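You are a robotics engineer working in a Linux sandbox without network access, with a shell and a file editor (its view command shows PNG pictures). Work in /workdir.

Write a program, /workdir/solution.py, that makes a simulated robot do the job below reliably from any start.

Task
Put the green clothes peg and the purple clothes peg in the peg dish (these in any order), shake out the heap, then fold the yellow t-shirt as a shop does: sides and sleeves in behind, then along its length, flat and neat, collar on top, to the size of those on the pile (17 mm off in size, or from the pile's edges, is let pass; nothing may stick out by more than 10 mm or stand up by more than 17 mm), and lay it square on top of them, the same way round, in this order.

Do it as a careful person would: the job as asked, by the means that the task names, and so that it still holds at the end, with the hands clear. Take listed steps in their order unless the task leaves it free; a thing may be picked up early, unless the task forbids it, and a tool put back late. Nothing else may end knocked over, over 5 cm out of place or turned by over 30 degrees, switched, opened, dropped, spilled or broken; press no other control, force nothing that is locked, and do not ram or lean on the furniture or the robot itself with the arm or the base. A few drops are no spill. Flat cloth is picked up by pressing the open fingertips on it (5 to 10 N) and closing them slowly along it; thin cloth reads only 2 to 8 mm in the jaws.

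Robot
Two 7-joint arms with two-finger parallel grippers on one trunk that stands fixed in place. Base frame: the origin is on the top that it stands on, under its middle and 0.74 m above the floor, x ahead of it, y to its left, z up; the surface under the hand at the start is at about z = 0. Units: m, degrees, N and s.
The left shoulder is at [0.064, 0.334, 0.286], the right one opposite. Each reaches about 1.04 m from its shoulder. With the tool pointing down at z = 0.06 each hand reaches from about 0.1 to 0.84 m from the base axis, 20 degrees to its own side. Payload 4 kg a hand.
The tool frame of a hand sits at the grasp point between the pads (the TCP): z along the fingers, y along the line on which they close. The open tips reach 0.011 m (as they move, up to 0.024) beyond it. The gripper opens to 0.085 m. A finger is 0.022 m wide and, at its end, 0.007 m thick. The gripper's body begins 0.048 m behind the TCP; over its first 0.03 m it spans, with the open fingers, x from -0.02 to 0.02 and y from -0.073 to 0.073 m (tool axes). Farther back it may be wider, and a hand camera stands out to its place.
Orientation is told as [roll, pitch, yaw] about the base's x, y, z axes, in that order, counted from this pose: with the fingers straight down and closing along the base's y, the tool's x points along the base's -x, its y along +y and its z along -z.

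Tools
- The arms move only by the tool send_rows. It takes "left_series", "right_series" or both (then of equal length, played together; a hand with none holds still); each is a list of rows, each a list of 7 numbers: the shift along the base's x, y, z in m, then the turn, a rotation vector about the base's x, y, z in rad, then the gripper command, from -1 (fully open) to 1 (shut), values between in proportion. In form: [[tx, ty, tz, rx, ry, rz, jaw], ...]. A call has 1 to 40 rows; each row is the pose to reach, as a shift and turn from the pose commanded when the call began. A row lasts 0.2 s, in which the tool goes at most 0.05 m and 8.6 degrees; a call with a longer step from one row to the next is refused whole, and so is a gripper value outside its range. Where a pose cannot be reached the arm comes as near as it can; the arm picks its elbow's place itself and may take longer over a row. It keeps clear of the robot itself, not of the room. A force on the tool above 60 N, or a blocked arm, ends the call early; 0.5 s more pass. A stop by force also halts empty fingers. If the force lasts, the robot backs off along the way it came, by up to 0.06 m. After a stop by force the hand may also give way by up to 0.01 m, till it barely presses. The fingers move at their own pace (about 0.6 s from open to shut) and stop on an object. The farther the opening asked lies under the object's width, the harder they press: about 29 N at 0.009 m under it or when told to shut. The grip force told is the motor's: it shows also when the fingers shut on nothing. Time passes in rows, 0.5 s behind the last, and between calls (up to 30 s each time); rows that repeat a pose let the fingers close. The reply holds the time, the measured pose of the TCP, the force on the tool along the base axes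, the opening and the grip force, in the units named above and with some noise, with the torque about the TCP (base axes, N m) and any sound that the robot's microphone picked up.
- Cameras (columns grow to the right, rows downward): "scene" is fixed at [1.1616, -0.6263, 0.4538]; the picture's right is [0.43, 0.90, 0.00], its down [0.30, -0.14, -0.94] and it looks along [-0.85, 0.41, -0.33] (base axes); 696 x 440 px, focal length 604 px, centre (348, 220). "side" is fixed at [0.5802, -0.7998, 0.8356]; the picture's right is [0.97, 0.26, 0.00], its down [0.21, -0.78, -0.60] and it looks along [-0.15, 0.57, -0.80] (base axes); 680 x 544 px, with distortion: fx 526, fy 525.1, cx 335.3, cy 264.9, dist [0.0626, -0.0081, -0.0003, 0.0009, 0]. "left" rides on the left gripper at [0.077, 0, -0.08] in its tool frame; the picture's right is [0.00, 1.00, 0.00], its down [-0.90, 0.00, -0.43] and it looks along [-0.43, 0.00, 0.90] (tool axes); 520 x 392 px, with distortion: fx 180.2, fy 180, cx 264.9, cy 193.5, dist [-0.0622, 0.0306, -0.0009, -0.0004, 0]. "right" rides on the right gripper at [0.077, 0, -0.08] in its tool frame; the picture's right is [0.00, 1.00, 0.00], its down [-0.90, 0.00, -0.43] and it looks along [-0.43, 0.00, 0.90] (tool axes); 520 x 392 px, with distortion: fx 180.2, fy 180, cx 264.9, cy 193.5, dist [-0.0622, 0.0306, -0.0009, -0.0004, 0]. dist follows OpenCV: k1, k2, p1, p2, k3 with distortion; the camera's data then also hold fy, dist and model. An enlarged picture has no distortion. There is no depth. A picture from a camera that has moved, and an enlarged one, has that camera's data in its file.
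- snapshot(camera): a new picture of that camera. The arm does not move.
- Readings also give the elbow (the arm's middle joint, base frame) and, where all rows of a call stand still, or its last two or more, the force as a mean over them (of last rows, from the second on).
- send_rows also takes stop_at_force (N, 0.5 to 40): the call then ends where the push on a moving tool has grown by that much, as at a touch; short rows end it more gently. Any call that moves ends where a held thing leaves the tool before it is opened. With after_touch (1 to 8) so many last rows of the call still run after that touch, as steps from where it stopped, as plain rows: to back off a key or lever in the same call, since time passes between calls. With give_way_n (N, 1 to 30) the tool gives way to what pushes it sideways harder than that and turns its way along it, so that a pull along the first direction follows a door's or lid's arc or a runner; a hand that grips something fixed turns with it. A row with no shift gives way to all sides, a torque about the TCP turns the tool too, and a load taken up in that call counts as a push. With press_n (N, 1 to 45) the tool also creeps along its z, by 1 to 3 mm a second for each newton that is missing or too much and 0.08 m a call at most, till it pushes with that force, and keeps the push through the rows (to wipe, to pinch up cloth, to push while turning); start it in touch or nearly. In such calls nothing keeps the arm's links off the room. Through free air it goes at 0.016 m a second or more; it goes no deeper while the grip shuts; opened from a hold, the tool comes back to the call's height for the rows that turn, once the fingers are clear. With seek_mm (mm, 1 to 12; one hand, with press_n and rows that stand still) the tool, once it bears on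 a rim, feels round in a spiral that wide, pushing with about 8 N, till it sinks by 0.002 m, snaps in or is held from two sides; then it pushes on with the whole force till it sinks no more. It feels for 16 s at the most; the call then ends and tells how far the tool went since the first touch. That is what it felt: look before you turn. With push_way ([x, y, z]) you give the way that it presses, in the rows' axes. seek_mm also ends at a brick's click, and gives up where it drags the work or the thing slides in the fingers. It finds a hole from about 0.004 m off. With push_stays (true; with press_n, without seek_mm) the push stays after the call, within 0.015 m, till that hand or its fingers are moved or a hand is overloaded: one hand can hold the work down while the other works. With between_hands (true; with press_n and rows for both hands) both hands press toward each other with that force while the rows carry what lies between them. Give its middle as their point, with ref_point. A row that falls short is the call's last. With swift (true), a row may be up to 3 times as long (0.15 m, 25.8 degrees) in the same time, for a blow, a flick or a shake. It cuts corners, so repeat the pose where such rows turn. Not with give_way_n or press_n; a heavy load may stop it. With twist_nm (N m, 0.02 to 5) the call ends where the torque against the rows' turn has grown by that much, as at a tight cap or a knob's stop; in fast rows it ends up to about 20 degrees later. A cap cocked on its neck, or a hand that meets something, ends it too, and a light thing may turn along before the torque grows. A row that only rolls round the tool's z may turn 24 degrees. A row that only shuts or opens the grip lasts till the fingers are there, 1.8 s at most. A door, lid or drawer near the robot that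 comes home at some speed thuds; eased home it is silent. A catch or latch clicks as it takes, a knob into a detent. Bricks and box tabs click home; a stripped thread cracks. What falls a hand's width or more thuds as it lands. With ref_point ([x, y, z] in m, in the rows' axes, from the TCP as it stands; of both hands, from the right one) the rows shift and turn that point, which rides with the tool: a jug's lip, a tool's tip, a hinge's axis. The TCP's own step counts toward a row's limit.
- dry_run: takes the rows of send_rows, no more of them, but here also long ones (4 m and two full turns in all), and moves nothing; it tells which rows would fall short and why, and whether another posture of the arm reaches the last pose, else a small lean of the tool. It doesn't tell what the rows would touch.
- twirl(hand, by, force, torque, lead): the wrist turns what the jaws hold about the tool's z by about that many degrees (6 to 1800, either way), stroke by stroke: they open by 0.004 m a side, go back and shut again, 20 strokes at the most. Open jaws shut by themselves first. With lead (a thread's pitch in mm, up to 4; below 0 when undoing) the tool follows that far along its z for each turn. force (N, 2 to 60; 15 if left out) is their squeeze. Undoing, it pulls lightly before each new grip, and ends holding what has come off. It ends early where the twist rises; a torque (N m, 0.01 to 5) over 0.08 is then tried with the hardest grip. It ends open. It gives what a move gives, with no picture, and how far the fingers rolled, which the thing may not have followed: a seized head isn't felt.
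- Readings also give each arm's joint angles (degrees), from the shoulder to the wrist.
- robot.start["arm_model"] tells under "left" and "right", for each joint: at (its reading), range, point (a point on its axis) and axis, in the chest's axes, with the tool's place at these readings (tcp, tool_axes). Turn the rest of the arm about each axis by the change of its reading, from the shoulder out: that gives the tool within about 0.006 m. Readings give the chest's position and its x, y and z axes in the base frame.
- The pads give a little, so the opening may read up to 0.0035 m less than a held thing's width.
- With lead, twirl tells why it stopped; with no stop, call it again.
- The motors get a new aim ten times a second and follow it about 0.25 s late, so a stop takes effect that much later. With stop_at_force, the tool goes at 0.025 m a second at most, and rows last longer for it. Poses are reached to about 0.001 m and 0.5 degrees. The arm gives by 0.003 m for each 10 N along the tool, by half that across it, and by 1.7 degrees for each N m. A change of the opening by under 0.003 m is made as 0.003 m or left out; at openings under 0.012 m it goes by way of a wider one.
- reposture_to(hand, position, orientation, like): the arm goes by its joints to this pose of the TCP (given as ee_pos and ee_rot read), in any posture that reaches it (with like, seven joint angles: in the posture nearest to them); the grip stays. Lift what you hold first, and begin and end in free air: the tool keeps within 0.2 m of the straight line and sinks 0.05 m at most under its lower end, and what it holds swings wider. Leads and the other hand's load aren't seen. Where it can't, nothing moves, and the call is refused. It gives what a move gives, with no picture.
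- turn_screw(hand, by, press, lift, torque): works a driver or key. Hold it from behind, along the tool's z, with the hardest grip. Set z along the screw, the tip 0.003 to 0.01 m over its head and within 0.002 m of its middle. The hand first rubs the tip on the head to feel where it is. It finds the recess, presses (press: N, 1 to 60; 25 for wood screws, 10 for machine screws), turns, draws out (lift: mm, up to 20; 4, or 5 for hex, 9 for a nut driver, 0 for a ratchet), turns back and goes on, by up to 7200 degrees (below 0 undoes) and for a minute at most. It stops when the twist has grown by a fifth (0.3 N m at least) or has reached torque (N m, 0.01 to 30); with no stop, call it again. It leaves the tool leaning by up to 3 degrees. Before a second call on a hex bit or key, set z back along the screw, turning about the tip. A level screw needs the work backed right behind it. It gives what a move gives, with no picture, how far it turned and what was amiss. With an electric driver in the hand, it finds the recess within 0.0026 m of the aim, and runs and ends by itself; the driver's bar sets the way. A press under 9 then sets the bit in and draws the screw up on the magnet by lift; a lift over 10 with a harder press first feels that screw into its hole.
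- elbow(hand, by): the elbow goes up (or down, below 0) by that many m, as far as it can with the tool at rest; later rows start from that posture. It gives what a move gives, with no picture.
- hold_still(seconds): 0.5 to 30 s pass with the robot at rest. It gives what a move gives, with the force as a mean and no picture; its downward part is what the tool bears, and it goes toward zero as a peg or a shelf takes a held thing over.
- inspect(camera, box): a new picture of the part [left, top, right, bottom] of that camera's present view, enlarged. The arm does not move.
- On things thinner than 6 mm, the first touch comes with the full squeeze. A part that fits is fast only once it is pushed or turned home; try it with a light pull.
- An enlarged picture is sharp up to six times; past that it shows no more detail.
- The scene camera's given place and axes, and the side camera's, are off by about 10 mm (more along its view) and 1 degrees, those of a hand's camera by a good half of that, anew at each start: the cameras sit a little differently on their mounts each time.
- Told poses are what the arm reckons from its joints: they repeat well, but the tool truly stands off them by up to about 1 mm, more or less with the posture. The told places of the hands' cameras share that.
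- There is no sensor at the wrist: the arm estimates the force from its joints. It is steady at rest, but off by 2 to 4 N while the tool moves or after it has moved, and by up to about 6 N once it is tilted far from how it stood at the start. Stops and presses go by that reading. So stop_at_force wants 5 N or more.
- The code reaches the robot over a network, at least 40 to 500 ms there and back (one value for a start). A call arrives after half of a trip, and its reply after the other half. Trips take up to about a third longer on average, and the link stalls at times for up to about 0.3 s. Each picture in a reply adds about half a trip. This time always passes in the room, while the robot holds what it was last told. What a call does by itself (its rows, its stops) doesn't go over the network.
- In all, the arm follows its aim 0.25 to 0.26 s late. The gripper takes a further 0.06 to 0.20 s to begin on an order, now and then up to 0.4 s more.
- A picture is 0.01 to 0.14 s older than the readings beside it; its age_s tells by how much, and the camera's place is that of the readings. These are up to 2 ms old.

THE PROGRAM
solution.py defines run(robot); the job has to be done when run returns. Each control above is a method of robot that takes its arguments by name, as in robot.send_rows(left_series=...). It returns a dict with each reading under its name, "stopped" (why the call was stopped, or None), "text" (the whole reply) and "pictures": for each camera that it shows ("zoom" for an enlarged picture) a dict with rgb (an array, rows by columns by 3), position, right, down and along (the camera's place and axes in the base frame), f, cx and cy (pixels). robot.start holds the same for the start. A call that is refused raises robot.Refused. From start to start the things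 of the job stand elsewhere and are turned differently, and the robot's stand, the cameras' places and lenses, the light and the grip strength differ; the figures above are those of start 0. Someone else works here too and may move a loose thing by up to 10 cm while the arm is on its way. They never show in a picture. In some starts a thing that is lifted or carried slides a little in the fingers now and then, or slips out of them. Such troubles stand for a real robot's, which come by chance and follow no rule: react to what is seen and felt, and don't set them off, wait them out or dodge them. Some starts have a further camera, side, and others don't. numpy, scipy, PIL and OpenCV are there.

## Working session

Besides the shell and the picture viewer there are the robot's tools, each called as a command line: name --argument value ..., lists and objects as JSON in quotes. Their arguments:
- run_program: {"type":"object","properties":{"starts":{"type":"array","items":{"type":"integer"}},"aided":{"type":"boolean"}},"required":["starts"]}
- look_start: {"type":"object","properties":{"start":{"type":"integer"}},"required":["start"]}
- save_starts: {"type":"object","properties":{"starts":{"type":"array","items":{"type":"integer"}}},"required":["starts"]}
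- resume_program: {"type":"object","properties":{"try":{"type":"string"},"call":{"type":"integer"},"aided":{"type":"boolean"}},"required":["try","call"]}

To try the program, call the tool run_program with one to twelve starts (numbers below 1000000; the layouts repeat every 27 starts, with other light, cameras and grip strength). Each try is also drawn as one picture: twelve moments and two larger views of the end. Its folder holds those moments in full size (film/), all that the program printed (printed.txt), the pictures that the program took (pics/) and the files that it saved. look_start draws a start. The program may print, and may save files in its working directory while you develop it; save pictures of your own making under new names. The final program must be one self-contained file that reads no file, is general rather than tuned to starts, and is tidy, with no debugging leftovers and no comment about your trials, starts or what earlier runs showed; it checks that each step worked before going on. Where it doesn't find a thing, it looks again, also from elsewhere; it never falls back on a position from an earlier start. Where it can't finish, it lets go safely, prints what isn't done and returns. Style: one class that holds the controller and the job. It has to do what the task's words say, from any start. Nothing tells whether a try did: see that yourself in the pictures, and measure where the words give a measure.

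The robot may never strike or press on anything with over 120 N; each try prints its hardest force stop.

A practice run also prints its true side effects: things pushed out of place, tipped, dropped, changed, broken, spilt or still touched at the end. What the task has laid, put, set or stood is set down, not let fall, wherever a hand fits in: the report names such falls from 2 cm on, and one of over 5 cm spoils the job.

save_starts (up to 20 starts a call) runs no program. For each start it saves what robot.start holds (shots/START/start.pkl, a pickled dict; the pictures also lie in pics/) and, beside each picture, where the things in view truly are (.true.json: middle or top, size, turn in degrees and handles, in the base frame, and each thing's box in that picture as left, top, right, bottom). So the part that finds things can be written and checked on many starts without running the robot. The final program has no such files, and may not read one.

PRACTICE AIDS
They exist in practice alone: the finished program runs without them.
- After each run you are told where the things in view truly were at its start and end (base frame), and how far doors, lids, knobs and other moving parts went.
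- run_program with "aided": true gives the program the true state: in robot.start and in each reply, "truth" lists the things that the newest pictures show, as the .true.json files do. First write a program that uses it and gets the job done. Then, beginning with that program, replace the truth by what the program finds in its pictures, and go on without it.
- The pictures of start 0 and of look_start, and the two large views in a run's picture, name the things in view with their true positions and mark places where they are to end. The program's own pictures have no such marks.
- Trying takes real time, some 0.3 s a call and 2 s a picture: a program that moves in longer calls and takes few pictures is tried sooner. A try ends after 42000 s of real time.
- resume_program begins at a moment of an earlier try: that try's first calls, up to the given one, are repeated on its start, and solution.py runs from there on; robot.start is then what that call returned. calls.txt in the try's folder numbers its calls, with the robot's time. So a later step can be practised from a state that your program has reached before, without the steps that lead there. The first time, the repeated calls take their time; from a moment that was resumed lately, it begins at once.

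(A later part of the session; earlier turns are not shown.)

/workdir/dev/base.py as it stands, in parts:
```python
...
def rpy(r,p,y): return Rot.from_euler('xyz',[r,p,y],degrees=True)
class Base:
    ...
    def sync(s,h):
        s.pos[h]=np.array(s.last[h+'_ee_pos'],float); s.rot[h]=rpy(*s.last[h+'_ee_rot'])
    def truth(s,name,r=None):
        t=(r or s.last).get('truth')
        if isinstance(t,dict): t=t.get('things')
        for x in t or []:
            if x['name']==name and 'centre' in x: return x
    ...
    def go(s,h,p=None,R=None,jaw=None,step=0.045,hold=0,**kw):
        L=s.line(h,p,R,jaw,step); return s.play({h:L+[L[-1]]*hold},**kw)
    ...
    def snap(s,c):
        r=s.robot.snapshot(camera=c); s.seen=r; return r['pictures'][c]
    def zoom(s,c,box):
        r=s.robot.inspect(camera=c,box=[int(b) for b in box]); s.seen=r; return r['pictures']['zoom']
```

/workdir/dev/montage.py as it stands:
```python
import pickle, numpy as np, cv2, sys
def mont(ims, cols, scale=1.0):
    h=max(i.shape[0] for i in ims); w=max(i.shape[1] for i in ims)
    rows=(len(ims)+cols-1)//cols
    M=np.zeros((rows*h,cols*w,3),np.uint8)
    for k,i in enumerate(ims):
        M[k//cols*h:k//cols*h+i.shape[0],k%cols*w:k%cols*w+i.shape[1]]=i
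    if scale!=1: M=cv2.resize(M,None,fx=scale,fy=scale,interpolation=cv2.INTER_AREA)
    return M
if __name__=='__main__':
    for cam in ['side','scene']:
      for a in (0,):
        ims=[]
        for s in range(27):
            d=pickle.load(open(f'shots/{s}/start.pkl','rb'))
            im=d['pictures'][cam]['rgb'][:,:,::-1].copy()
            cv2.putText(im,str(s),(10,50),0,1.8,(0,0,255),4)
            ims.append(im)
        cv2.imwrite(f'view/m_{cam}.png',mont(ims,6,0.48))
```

View /workdir/runs/003_start1/film.png

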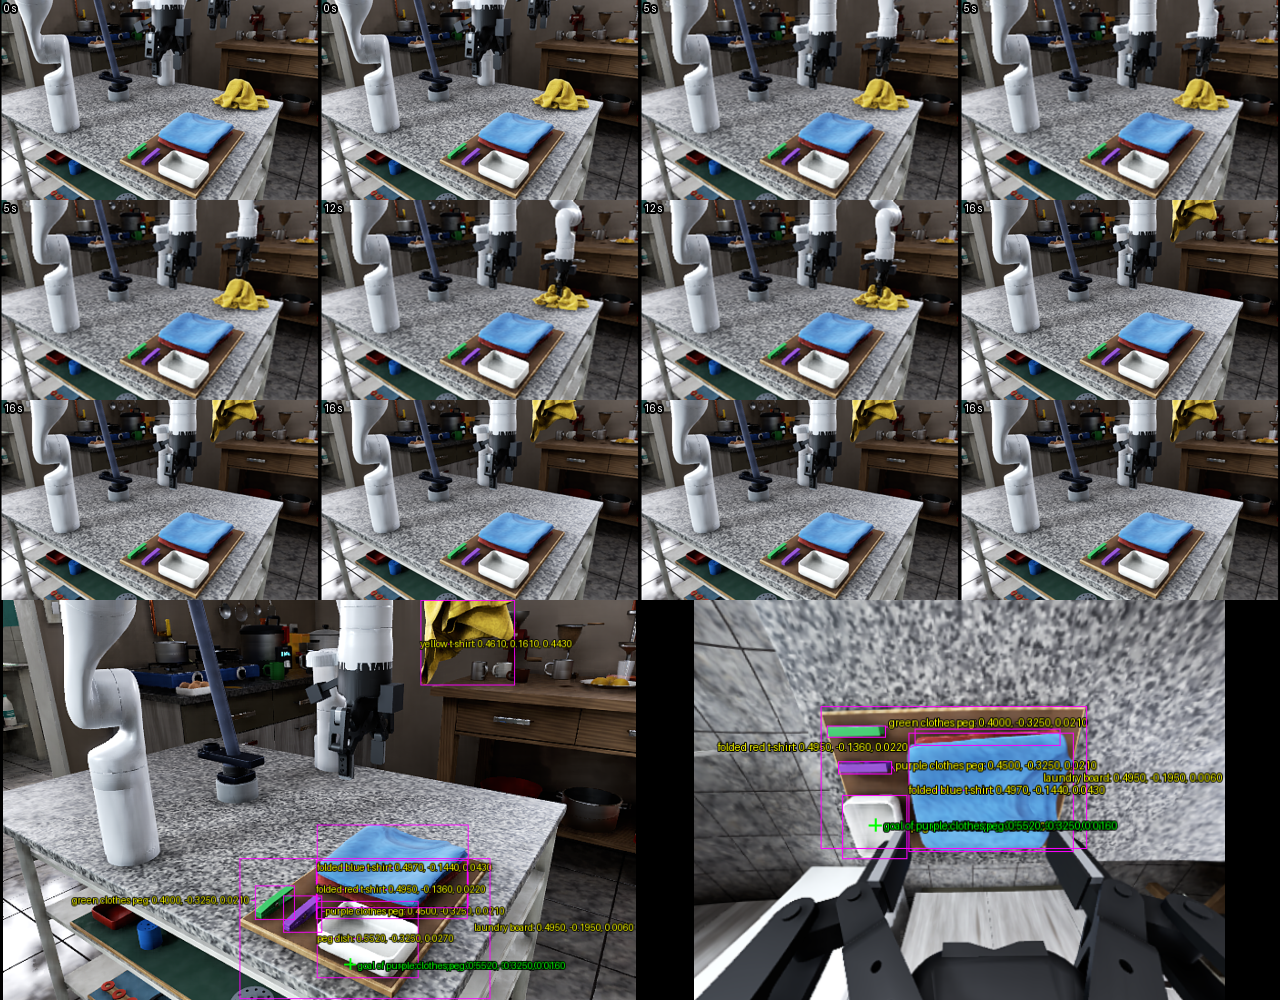

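```bash
cd /workdir; cat > dev/cat.py <<'E'
import sys,cv2; sys.path.insert(0,'/workdir/dev')
from montage import mont
cols=int(sys.argv[1]); sc=float(sys.argv[2])
ims=[]
for f in sys.argv[3:]:
    im=cv2.imread(f); cv2.putText(im,f.split('/')[-1][:-4],(5,20),0,0.6,(0,0,255),2); ims.append(im)
cv2.imwrite('/workdir/view/cat.png',mont(ims,cols,sc))
E
R=runs/003_start1/pics; python3 dev/cat.py 2 1.3 $R/002_zoom.png $R/003_zoom.png $R/004_zoom.png $R/012_side.png
```

```text
(no output)
```

View /workdir/view/cat.png

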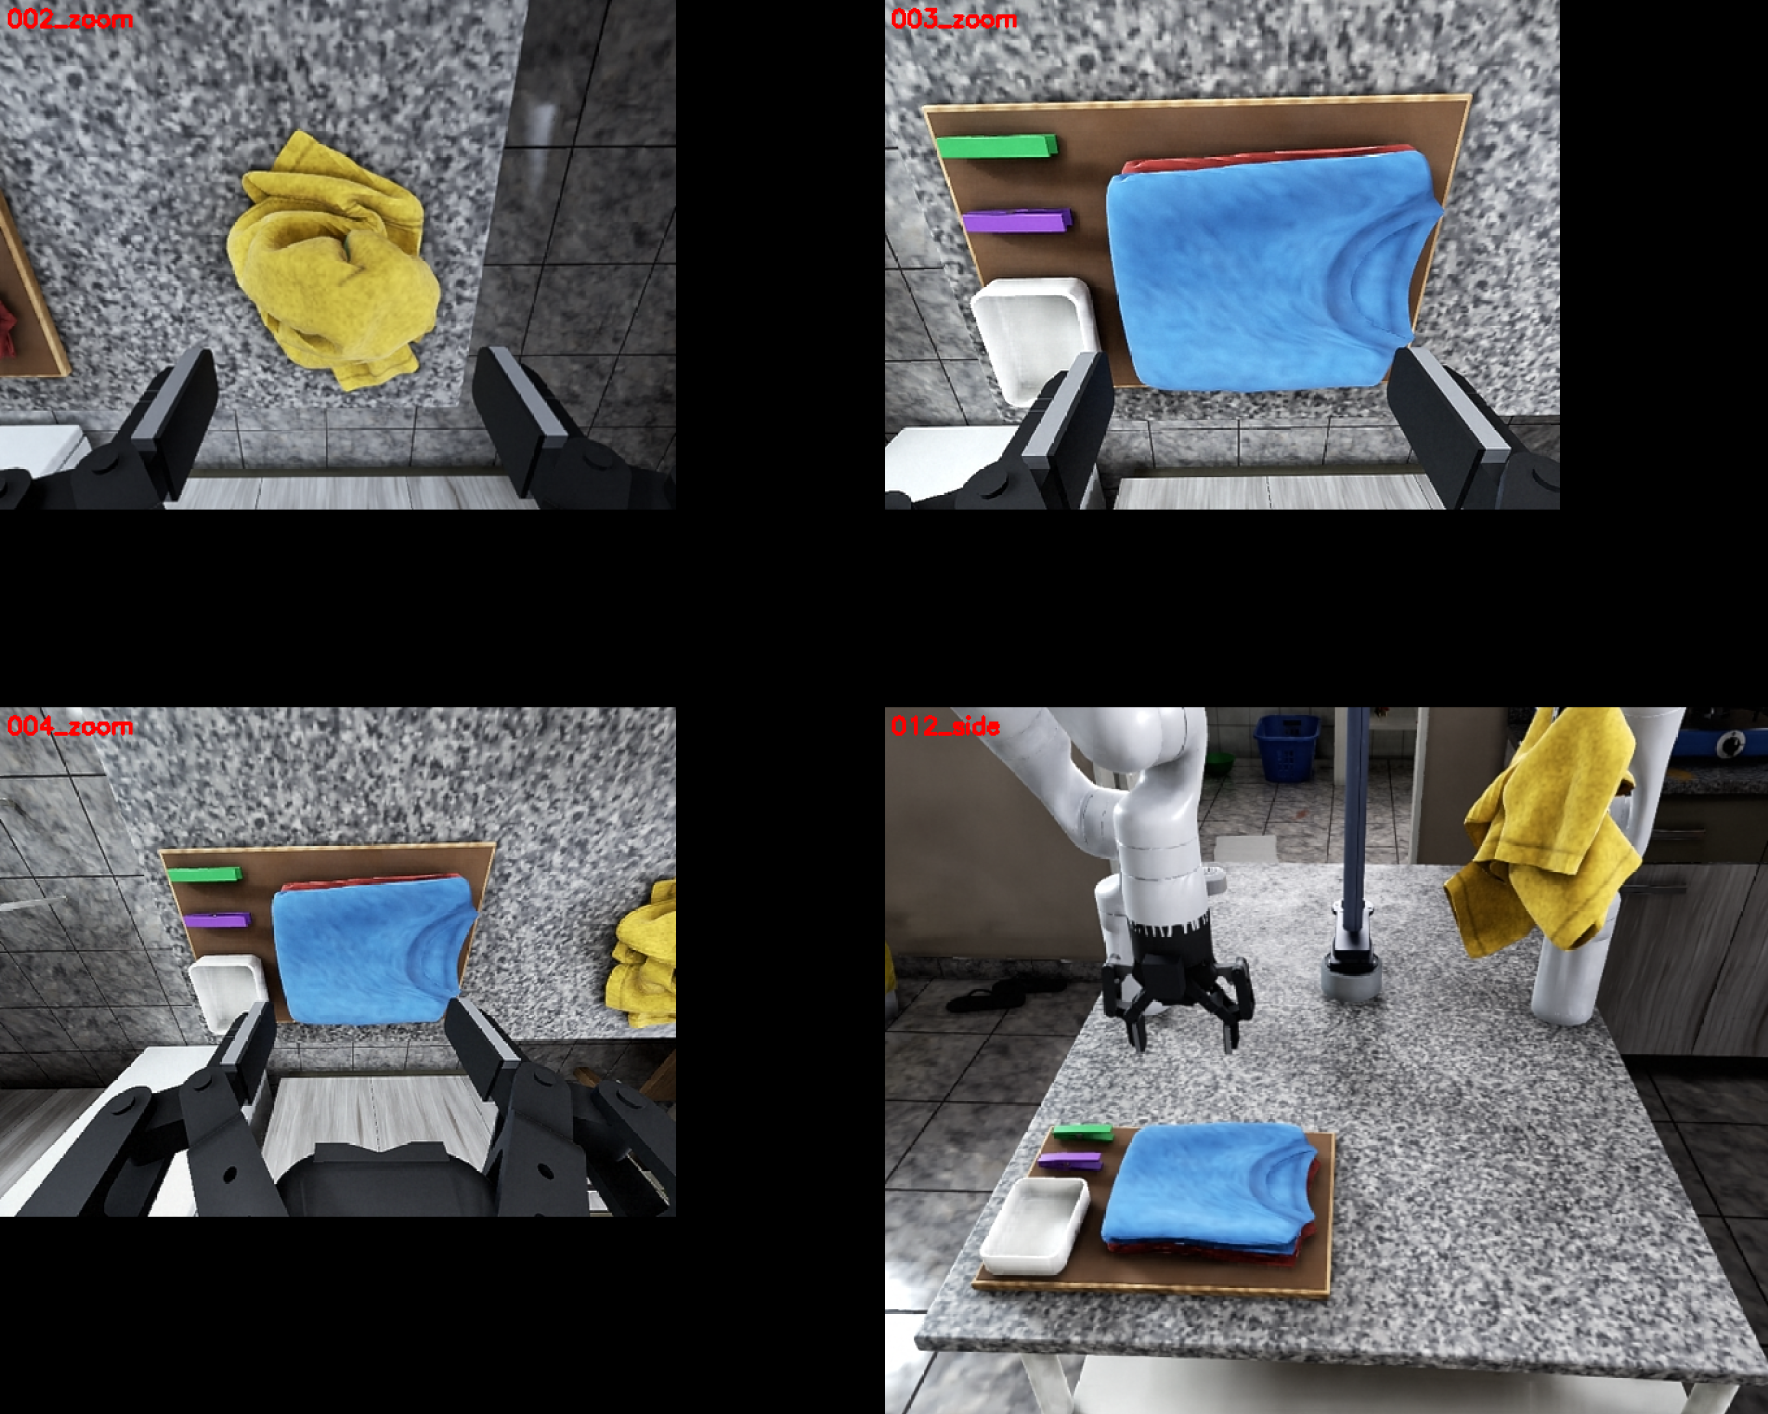

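```bash
cd /workdir; which gcc g++ cc clang tcc rustc go as ld; pip list 2>/dev/null; lscpu | head -20; python3 - <<'E'
import pickle
for s in range(40):
    d=pickle.load(open(f'shots/{s}/start.pkl','rb'))
    print(s,d['left_joint angles'],d['left_ee_rot'],d['right_joint angles'],d['right_ee_rot'], d['arm_model']['left']['axis'][0], d['arm_model']['right']['axis'][0],d['arm_model']['left']['point'][0])
E
```

```text
0 [41.7, 33.6, -2.8, 48.1, 1.6, 98.3, 136.3] [0.0, -0.1, 0.0] [3.4, 7.2, 35.6, 89.2, -4.2, 85.0, -147.6] [0.0, 0.1, 0.0] [0.0, 0.0, -1.0] [0.0, 0.0, 1.0] [0.06, 0.33, -0.1283]
1 [18.4, 23.6, -23.4, 71.4, 9.2, 86.7, 139.5] [-0.1, -0.1, -0.1] [-37.9, 35.9, -75.6, 93.4, 35.4, 78.7, 137.7] [0.1, -0.1, 0.0] [0.0, 0.0, -1.0] [0.0, 0.0, 1.0] [0.06, 0.33, -0.1283]
2 [43.8, 49.7, 8.3, 36.2, -6.4, 94.4, 141.1] [0.0, 0.1, 0.0] [-53.8, 25.4, 28.4, 82.8, -12.2, 74.9, -97.0] [0.0, 0.0, 0.0] [0.0, 0.0, -1.0] [0.0, 0.0, 1.0] [0.06, 0.33, -0.1283]
3 [18.1, 13.0, -26.3, 85.0, 5.7, 83.4, 135.5] [0.0, 0.0, -0.1] [-24.7, 33.2, -63.0, 86.3, 29.9, 78.7, 139.6] [0.0, -0.1, -0.1] [0.0, 0.0, -1.0] [0.0, 0.0, 1.0] [0.06, 0.33, -0.1283]
4 [19.1, 15.8, 51.8, 100.3, -13.1, 70.2, -143.8] [0.0, 0.0, 0.0] [49.5, 25.0, 0.3, 78.1, -0.1, 76.9, 130.7] [0.0, 0.0, 0.0] [0.0, 0.0, -1.0] [0.0, 0.0, 1.0] [0.06, 0.33, -0.1283]
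5 [-1.9, 23.6, 37.7, 77.4, -14.2, 83.7, -141.1] [0.1, 0.0, -0.1] [14.6, 27.3, 48.4, 77.1, -20.2, 84.2, -147.5] [0.0, -0.1, 0.1] [0.0, 0.0, -1.0] [0.0, 0.0, 1.0] [0.06, 0.33, -0.1283]
6 [13.7, 34.7, -28.2, 59.7, 15.7, 88.8, 142.4] [0.0, -0.1, -0.2] [43.7, 27.4, 69.8, 92.5, -26.2, 78.6, -150.5] [0.0, 0.0, 0.1] [0.0, 0.0, -1.0] [0.0, 0.0, 1.0] [0.06, 0.33, -0.1283]
7 [2.3, 24.2, -41.4, 82.2, 15.9, 79.6, 135.9] [0.0, 0.1, 0.0] [119.6, -30.5, 73.3, 99.4, 29.2, 90.1, 131.3] [0.0, 0.0, 0.0] [0.0, 0.0, -1.0] [0.0, 0.0, 1.0] [0.06, 0.33, -0.1283]
8 [9.1, 8.1, 29.3, 100.3, -4.2, 72.8, -158.7] [0.0, 0.0, -0.1] [52.1, 27.0, 1.1, 73.5, -0.5, 79.4, 128.9] [0.1, 0.0, 0.0] [0.0, 0.0, -1.0] [0.0, 0.0, 1.0] [0.06, 0.33, -0.1283]
9 [19.8, 22.2, -19.5, 72.0, 7.3, 87.0, 141.7] [0.0, 0.0, 0.0] [-46.7, 38.9, -88.6, 93.2, 39.0, 86.6, 135.7] [0.0, 0.0, -0.1] [0.0, 0.0, -1.0] [0.0, 0.0, 1.0] [0.06, 0.33, -0.1283]
10 [15.1, 9.2, -24.8, 88.3, 3.9, 83.3, 140.0] [0.0, 0.0, -0.1] [-42.3, 16.7, -76.0, 88.9, 16.2, 86.9, 146.1] [0.1, -0.1, 0.0] [0.0, 0.0, -1.0] [0.0, 0.0, 1.0] [0.06, 0.33, -0.1283]
11 [20.4, 22.4, -19.1, 70.0, 7.2, 88.8, 141.7] [0.0, 0.0, -0.1] [-38.4, 18.8, -75.7, 87.3, 18.2, 87.9, 142.7] [0.1, -0.1, -0.1] [0.0, 0.0, -1.0] [0.0, 0.0, 1.0] [0.06, 0.33, -0.1283]
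12 [-5.0, 19.1, -41.6, 87.8, 12.9, 78.1, 142.5] [0.1, 0.1, -0.2] [-32.7, 33.6, -70.1, 89.6, 31.9, 79.4, 139.6] [0.1, -0.1, -0.1] [0.0, 0.0, -1.0] [0.0, 0.0, 1.0] [0.06, 0.33, -0.1283]
13 [-2.0, 19.6, -37.8, 89.9, 12.3, 75.0, 142.4] [0.2, 0.2, 0.1] [-52.2, 24.1, -2.1, 83.6, 1.0, 72.4, -130.0] [-0.1, 0.0, 0.0] [0.0, 0.0, -1.0] [0.0, 0.0, 1.0] [0.06, 0.33, -0.1283]
14 [17.2, 16.0, 47.6, 95.2, -12.3, 74.2, -147.4] [-0.1, 0.0, 0.0] [103.1, -37.1, 73.4, 92.5, 35.7, 97.8, 151.9] [0.1, 0.0, -0.1] [0.0, 0.0, -1.0] [0.0, 0.0, 1.0] [0.06, 0.33, -0.1283]
15 [39.1, 34.7, -10.0, 46.9, 5.9, 98.8, 133.6] [0.0, -0.1, -0.1] [-51.7, 25.0, 31.9, 79.5, -13.1, 79.2, -96.3] [0.0, 0.1, 0.0] [0.0, 0.0, -1.0] [0.0, 0.0, 1.0] [0.06, 0.33, -0.1283]
16 [32.8, 41.7, -6.6, 45.5, 4.4, 92.9, 142.5] [0.0, 0.0, 0.0] [-84.8, 4.6, 5.6, 92.5, -0.5, 82.9, -89.6] [0.0, -0.1, 0.0] [0.0, 0.0, -1.0] [0.0, 0.0, 1.0] [0.06, 0.33, -0.1283]
17 [12.2, 24.3, -30.0, 80.2, 12.1, 78.6, 137.6] [0.0, 0.0, 0.0] [40.6, 28.3, 66.4, 92.1, -26.4, 77.1, -150.8] [0.0, -0.1, -0.1] [0.0, 0.0, -1.0] [0.0, 0.0, 1.0] [0.06, 0.33, -0.1283]
18 [-10.5, 19.9, -49.6, 85.1, 15.2, 82.0, 140.5] [0.0, 0.0, -0.1] [-51.3, 41.0, -92.9, 96.7, 41.0, 86.7, 134.7] [0.1, -0.1, -0.1] [0.0, 0.0, -1.0] [0.0, 0.0, 1.0] [0.06, 0.33, -0.1283]
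19 [38.7, 45.6, 1.0, 39.2, -0.7, 95.2, 142.0] [0.0, 0.0, -0.1] [-84.0, 23.5, 8.4, 82.4, -3.5, 74.4, -87.3] [0.0, 0.0, 0.0] [0.0, 0.0, -1.0] [0.0, 0.0, 1.0] [0.06, 0.33, -0.1283]
20 [28.1, 42.2, -17.4, 48.2, 11.6, 91.0, 139.0] [0.0, 0.0, 0.0] [26.0, 18.9, 60.7, 98.5, -17.2, 72.7, -141.4] [0.0, 0.0, 0.0] [0.0, 0.0, -1.0] [0.0, 0.0, 1.0] [0.06, 0.33, -0.1283]
21 [5.8, 29.6, -50.7, 67.1, 22.5, 92.8, 128.7] [-0.1, -0.1, 0.0] [121.2, -30.3, 74.7, 98.9, 29.1, 89.9, 131.2] [0.0, 0.0, 0.0] [0.0, 0.0, -1.0] [0.0, 0.0, 1.0] [0.06, 0.33, -0.1283]
22 [-4.5, 23.2, -44.9, 89.9, 17.0, 73.8, 137.2] [0.0, -0.2, -0.1] [-38.2, 35.1, -75.3, 93.0, 34.5, 79.1, 138.5] [0.0, -0.1, -0.1] [0.0, 0.0, -1.0] [0.0, 0.0, 1.0] [0.06, 0.33, -0.1283]
23 [8.8, 18.2, -25.1, 85.3, 7.8, 78.2, 145.7] [0.0, 0.0, 0.0] [-28.6, 28.7, -63.4, 83.0, 25.7, 83.8, 145.3] [0.0, -0.1, -0.1] [0.0, 0.0, -1.0] [0.0, 0.0, 1.0] [0.06, 0.33, -0.1283]
24 [9.9, 11.6, 36.4, 89.8, -6.9, 80.8, -153.0] [0.0, 0.0, 0.0] [17.0, 30.2, 51.8, 84.0, -23.9, 77.3, -143.9] [0.0, 0.0, 0.0] [0.0, 0.0, -1.0] [0.0, 0.0, 1.0] [0.06, 0.33, -0.1283]
25 [9.2, 17.7, -25.4, 79.8, 7.5, 84.1, 145.8] [-0.1, 0.0, 0.0] [-38.5, 19.1, -75.2, 89.6, 18.3, 85.5, 142.3] [0.2, 0.1, -0.4] [0.0, 0.0, -1.0] [0.0, 0.0, 1.0] [0.06, 0.33, -0.1283]
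26 [6.9, 18.9, -29.7, 80.0, 9.2, 83.4, 143.5] [-0.1, 0.0, 0.2] [112.0, -32.2, 66.5, 102.1, 29.2, 91.7, 131.8] [0.0, 0.0, 0.0] [0.0, 0.0, -1.0] [0.0, 0.0, 1.0] [0.06, 0.33, -0.1283]
27 [34.2, 43.1, -6.0, 45.3, 4.1, 91.7, 141.6] [0.0, 0.0, 0.0] [-60.5, 24.6, 17.0, 82.5, -7.3, 73.9, -101.9] [0.0, 0.0, 0.0] [0.0, 0.0, -1.0] [0.0, 0.0, 1.0] [0.06, 0.33, -0.1283]
28 [5.9, 23.7, -34.2, 87.3, 13.7, 73.2, 138.2] [0.0, 0.0, -0.1] [-47.8, 35.8, -88.1, 90.0, 35.8, 88.8, 139.3] [0.0, 0.0, -0.1] [0.0, 0.0, -1.0] [0.0, 0.0, 1.0] [0.06, 0.33, -0.1283]
29 [41.5, 48.6, 3.8, 34.3, -2.8, 97.1, 140.7] [0.0, -0.1, -0.1] [-53.8, 25.1, 28.3, 81.9, -12.0, 75.9, -97.2] [0.0, 0.0, 0.0] [0.0, 0.0, -1.0] [0.0, 0.0, 1.0] [0.06, 0.33, -0.1283]
30 [15.1, 24.5, -24.8, 84.5, 10.5, 73.3, 139.2] [0.0, 0.0, -0.2] [-34.7, 34.0, -78.8, 80.5, 33.2, 91.6, 139.2] [0.1, 0.0, -0.1] [0.0, 0.0, -1.0] [0.0, 0.0, 1.0] [0.06, 0.33, -0.1283]
31 [-7.9, 3.6, 22.3, 91.8, -1.3, 84.8, -149.6] [0.1, 0.0, -0.2] [49.5, 22.6, 1.8, 69.7, -0.7, 87.7, 132.2] [0.0, 0.0, 0.0] [0.0, 0.0, -1.0] [0.0, 0.0, 1.0] [0.06, 0.33, -0.1283]
32 [-26.8, 25.1, 20.5, 73.2, -8.6, 83.2, -133.5] [0.0, 0.0, 0.0] [17.2, 28.3, 54.5, 74.7, -22.7, 88.0, -145.5] [0.0, 0.0, -0.1] [0.0, 0.0, -1.0] [0.0, 0.0, 1.0] [0.06, 0.33, -0.1283]
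33 [21.9, 10.5, -18.6, 88.1, 3.4, 81.9, 139.3] [0.0, 0.0, 0.0] [-38.6, 31.3, -77.5, 83.0, 30.5, 89.6, 142.9] [0.0, 0.0, -0.1] [0.0, 0.0, -1.0] [0.0, 0.0, 1.0] [0.06, 0.33, -0.1283]
34 [18.5, 23.0, -21.2, 77.2, 8.3, 81.3, 140.7] [0.0, 0.0, -0.1] [-42.6, 37.2, -84.6, 90.2, 37.1, 86.6, 136.7] [0.0, -0.1, -0.1] [0.0, 0.0, -1.0] [0.0, 0.0, 1.0] [0.06, 0.33, -0.1283]
35 [-10.4, 18.4, 29.8, 89.1, -9.4, 75.0, -138.5] [0.0, 0.0, 0.0] [52.7, 26.4, 2.0, 67.2, -0.9, 86.3, 129.2] [0.1, 0.0, 0.0] [0.0, 0.0, -1.0] [0.0, 0.0, 1.0] [0.06, 0.33, -0.1283]
36 [18.7, 22.4, -20.4, 75.4, 7.7, 83.5, 141.4] [0.0, 0.0, 0.0] [-48.2, 34.9, -87.8, 89.2, 34.9, 89.4, 140.4] [0.0, 0.0, -0.1] [0.0, 0.0, -1.0] [0.0, 0.0, 1.0] [0.06, 0.33, -0.1283]
37 [4.2, 21.4, -35.5, 83.1, 12.5, 79.4, 140.0] [0.0, -0.1, -0.1] [-43.7, 34.7, -84.2, 87.9, 34.6, 88.4, 139.6] [0.0, -0.1, -0.1] [0.0, 0.0, -1.0] [0.0, 0.0, 1.0] [0.06, 0.33, -0.1283]
38 [24.0, 10.8, -16.6, 88.6, 3.1, 81.0, 139.3] [0.0, 0.0, 0.0] [-48.3, 41.7, -90.5, 97.2, 42.0, 84.9, 133.2] [0.0, -0.1, 0.0] [0.0, 0.0, -1.0] [0.0, 0.0, 1.0] [0.06, 0.33, -0.1283]
39 [-8.4, 21.4, -49.7, 83.5, 16.1, 82.5, 138.4] [-0.2, 0.1, 0.2] [-34.6, 30.8, -74.0, 80.5, 29.5, 90.1, 143.0] [0.1, -0.1, -0.2] [0.0, 0.0, -1.0] [0.0, 0.0, 1.0] [0.06, 0.33, -0.1283]which: no gcc in (/usr/local/sbin:/usr/local/bin:/usr/sbin:/usr/bin:/sbin:/bin)
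which: no g++ in (/usr/local/sbin:/usr/local/bin:/usr/sbin:/usr/bin:/sbin:/bin)
which: no cc in (/usr/local/sbin:/usr/local/bin:/usr/sbin:/usr/bin:/sbin:/bin)
which: no clang in (/usr/local/sbin:/usr/local/bin:/usr/sbin:/usr/bin:/sbin:/bin)
which: no tcc in (/usr/local/sbin:/usr/local/bin:/usr/sbin:/usr/bin:/sbin:/bin)
which: no rustc in (/usr/local/sbin:/usr/local/bin:/usr/sbin:/usr/bin:/sbin:/bin)
which: no go in (/usr/local/sbin:/usr/local/bin:/usr/sbin:/usr/bin:/sbin:/bin)
which: no as in (/usr/local/sbin:/usr/local/bin:/usr/sbin:/usr/bin:/sbin:/bin)
which: no ld in (/usr/local/sbin:/usr/local/bin:/usr/sbin:/usr/bin:/sbin:/bin)
bash: lscpu: command not found
```

```bash
cd /workdir; cat > solution.py <<'E'
import sys, os, time
import numpy as np
E
cat dev/base.py >> solution.py
cat >> solution.py <<'E'
SH={'left':np.array([.06,.33]),'right':np.array([.06,-.33])}
def az(h,p): d=np.array(p[:2])-SH[h]; return np.degrees(np.arctan2(d[1],d[0]))
def like(h,p,yaw):
    a=az(h,p); rel=(yaw-a)%360
    return [-a,15,0,90,0,75,180-rel] if h=='left' else [a,15,0,90,0,75,rel-180]
def run(robot):
    print('wall',time.time()%100000, os.cpu_count())
    b=Base(robot)
    y=b.truth('yellow t-shirt'); pg=b.truth('purple clothes peg')
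    c=np.array(y['centre']); g=np.array(pg['centre'])
    for h,p,yaw in (('left',[0.40,0.30,0.40],-90),('right',[0.40,-0.30,0.40],90)):
        try:
            b.last=robot.reposture_to(hand=h,position=p,orientation=[0,0,yaw],like=[float(x) for x in like(h,p,yaw)])
            b.sync(h); print(h,b.last['time'],b.last[h+'_joint angles'],b.last[h+'_ee_pos'],b.last[h+'_ee_rot'],time.time()-b.t0)
        except robot.Refused as e: print('refused',e)
    b.snap('left'); b.snap('right')
    h='left' if g[1]>0 else 'right'
    m=0.65*g+0.35*c
    y0=-90 if h=='left' else 90; sg=-1 if h=='left' else 1
    for k,(z,dy) in enumerate(((0.32,0),(0.25,90))):
        b.go(h,[m[0],m[1],z],rpy(0,0,y0+sg*dy)); print(b.last[h+'_joint angles'])
        b.snap(h); b.zoom(h,[100,0,420,240])
    print('wall',time.time()%100000)
E
```

```text
(no output)
```

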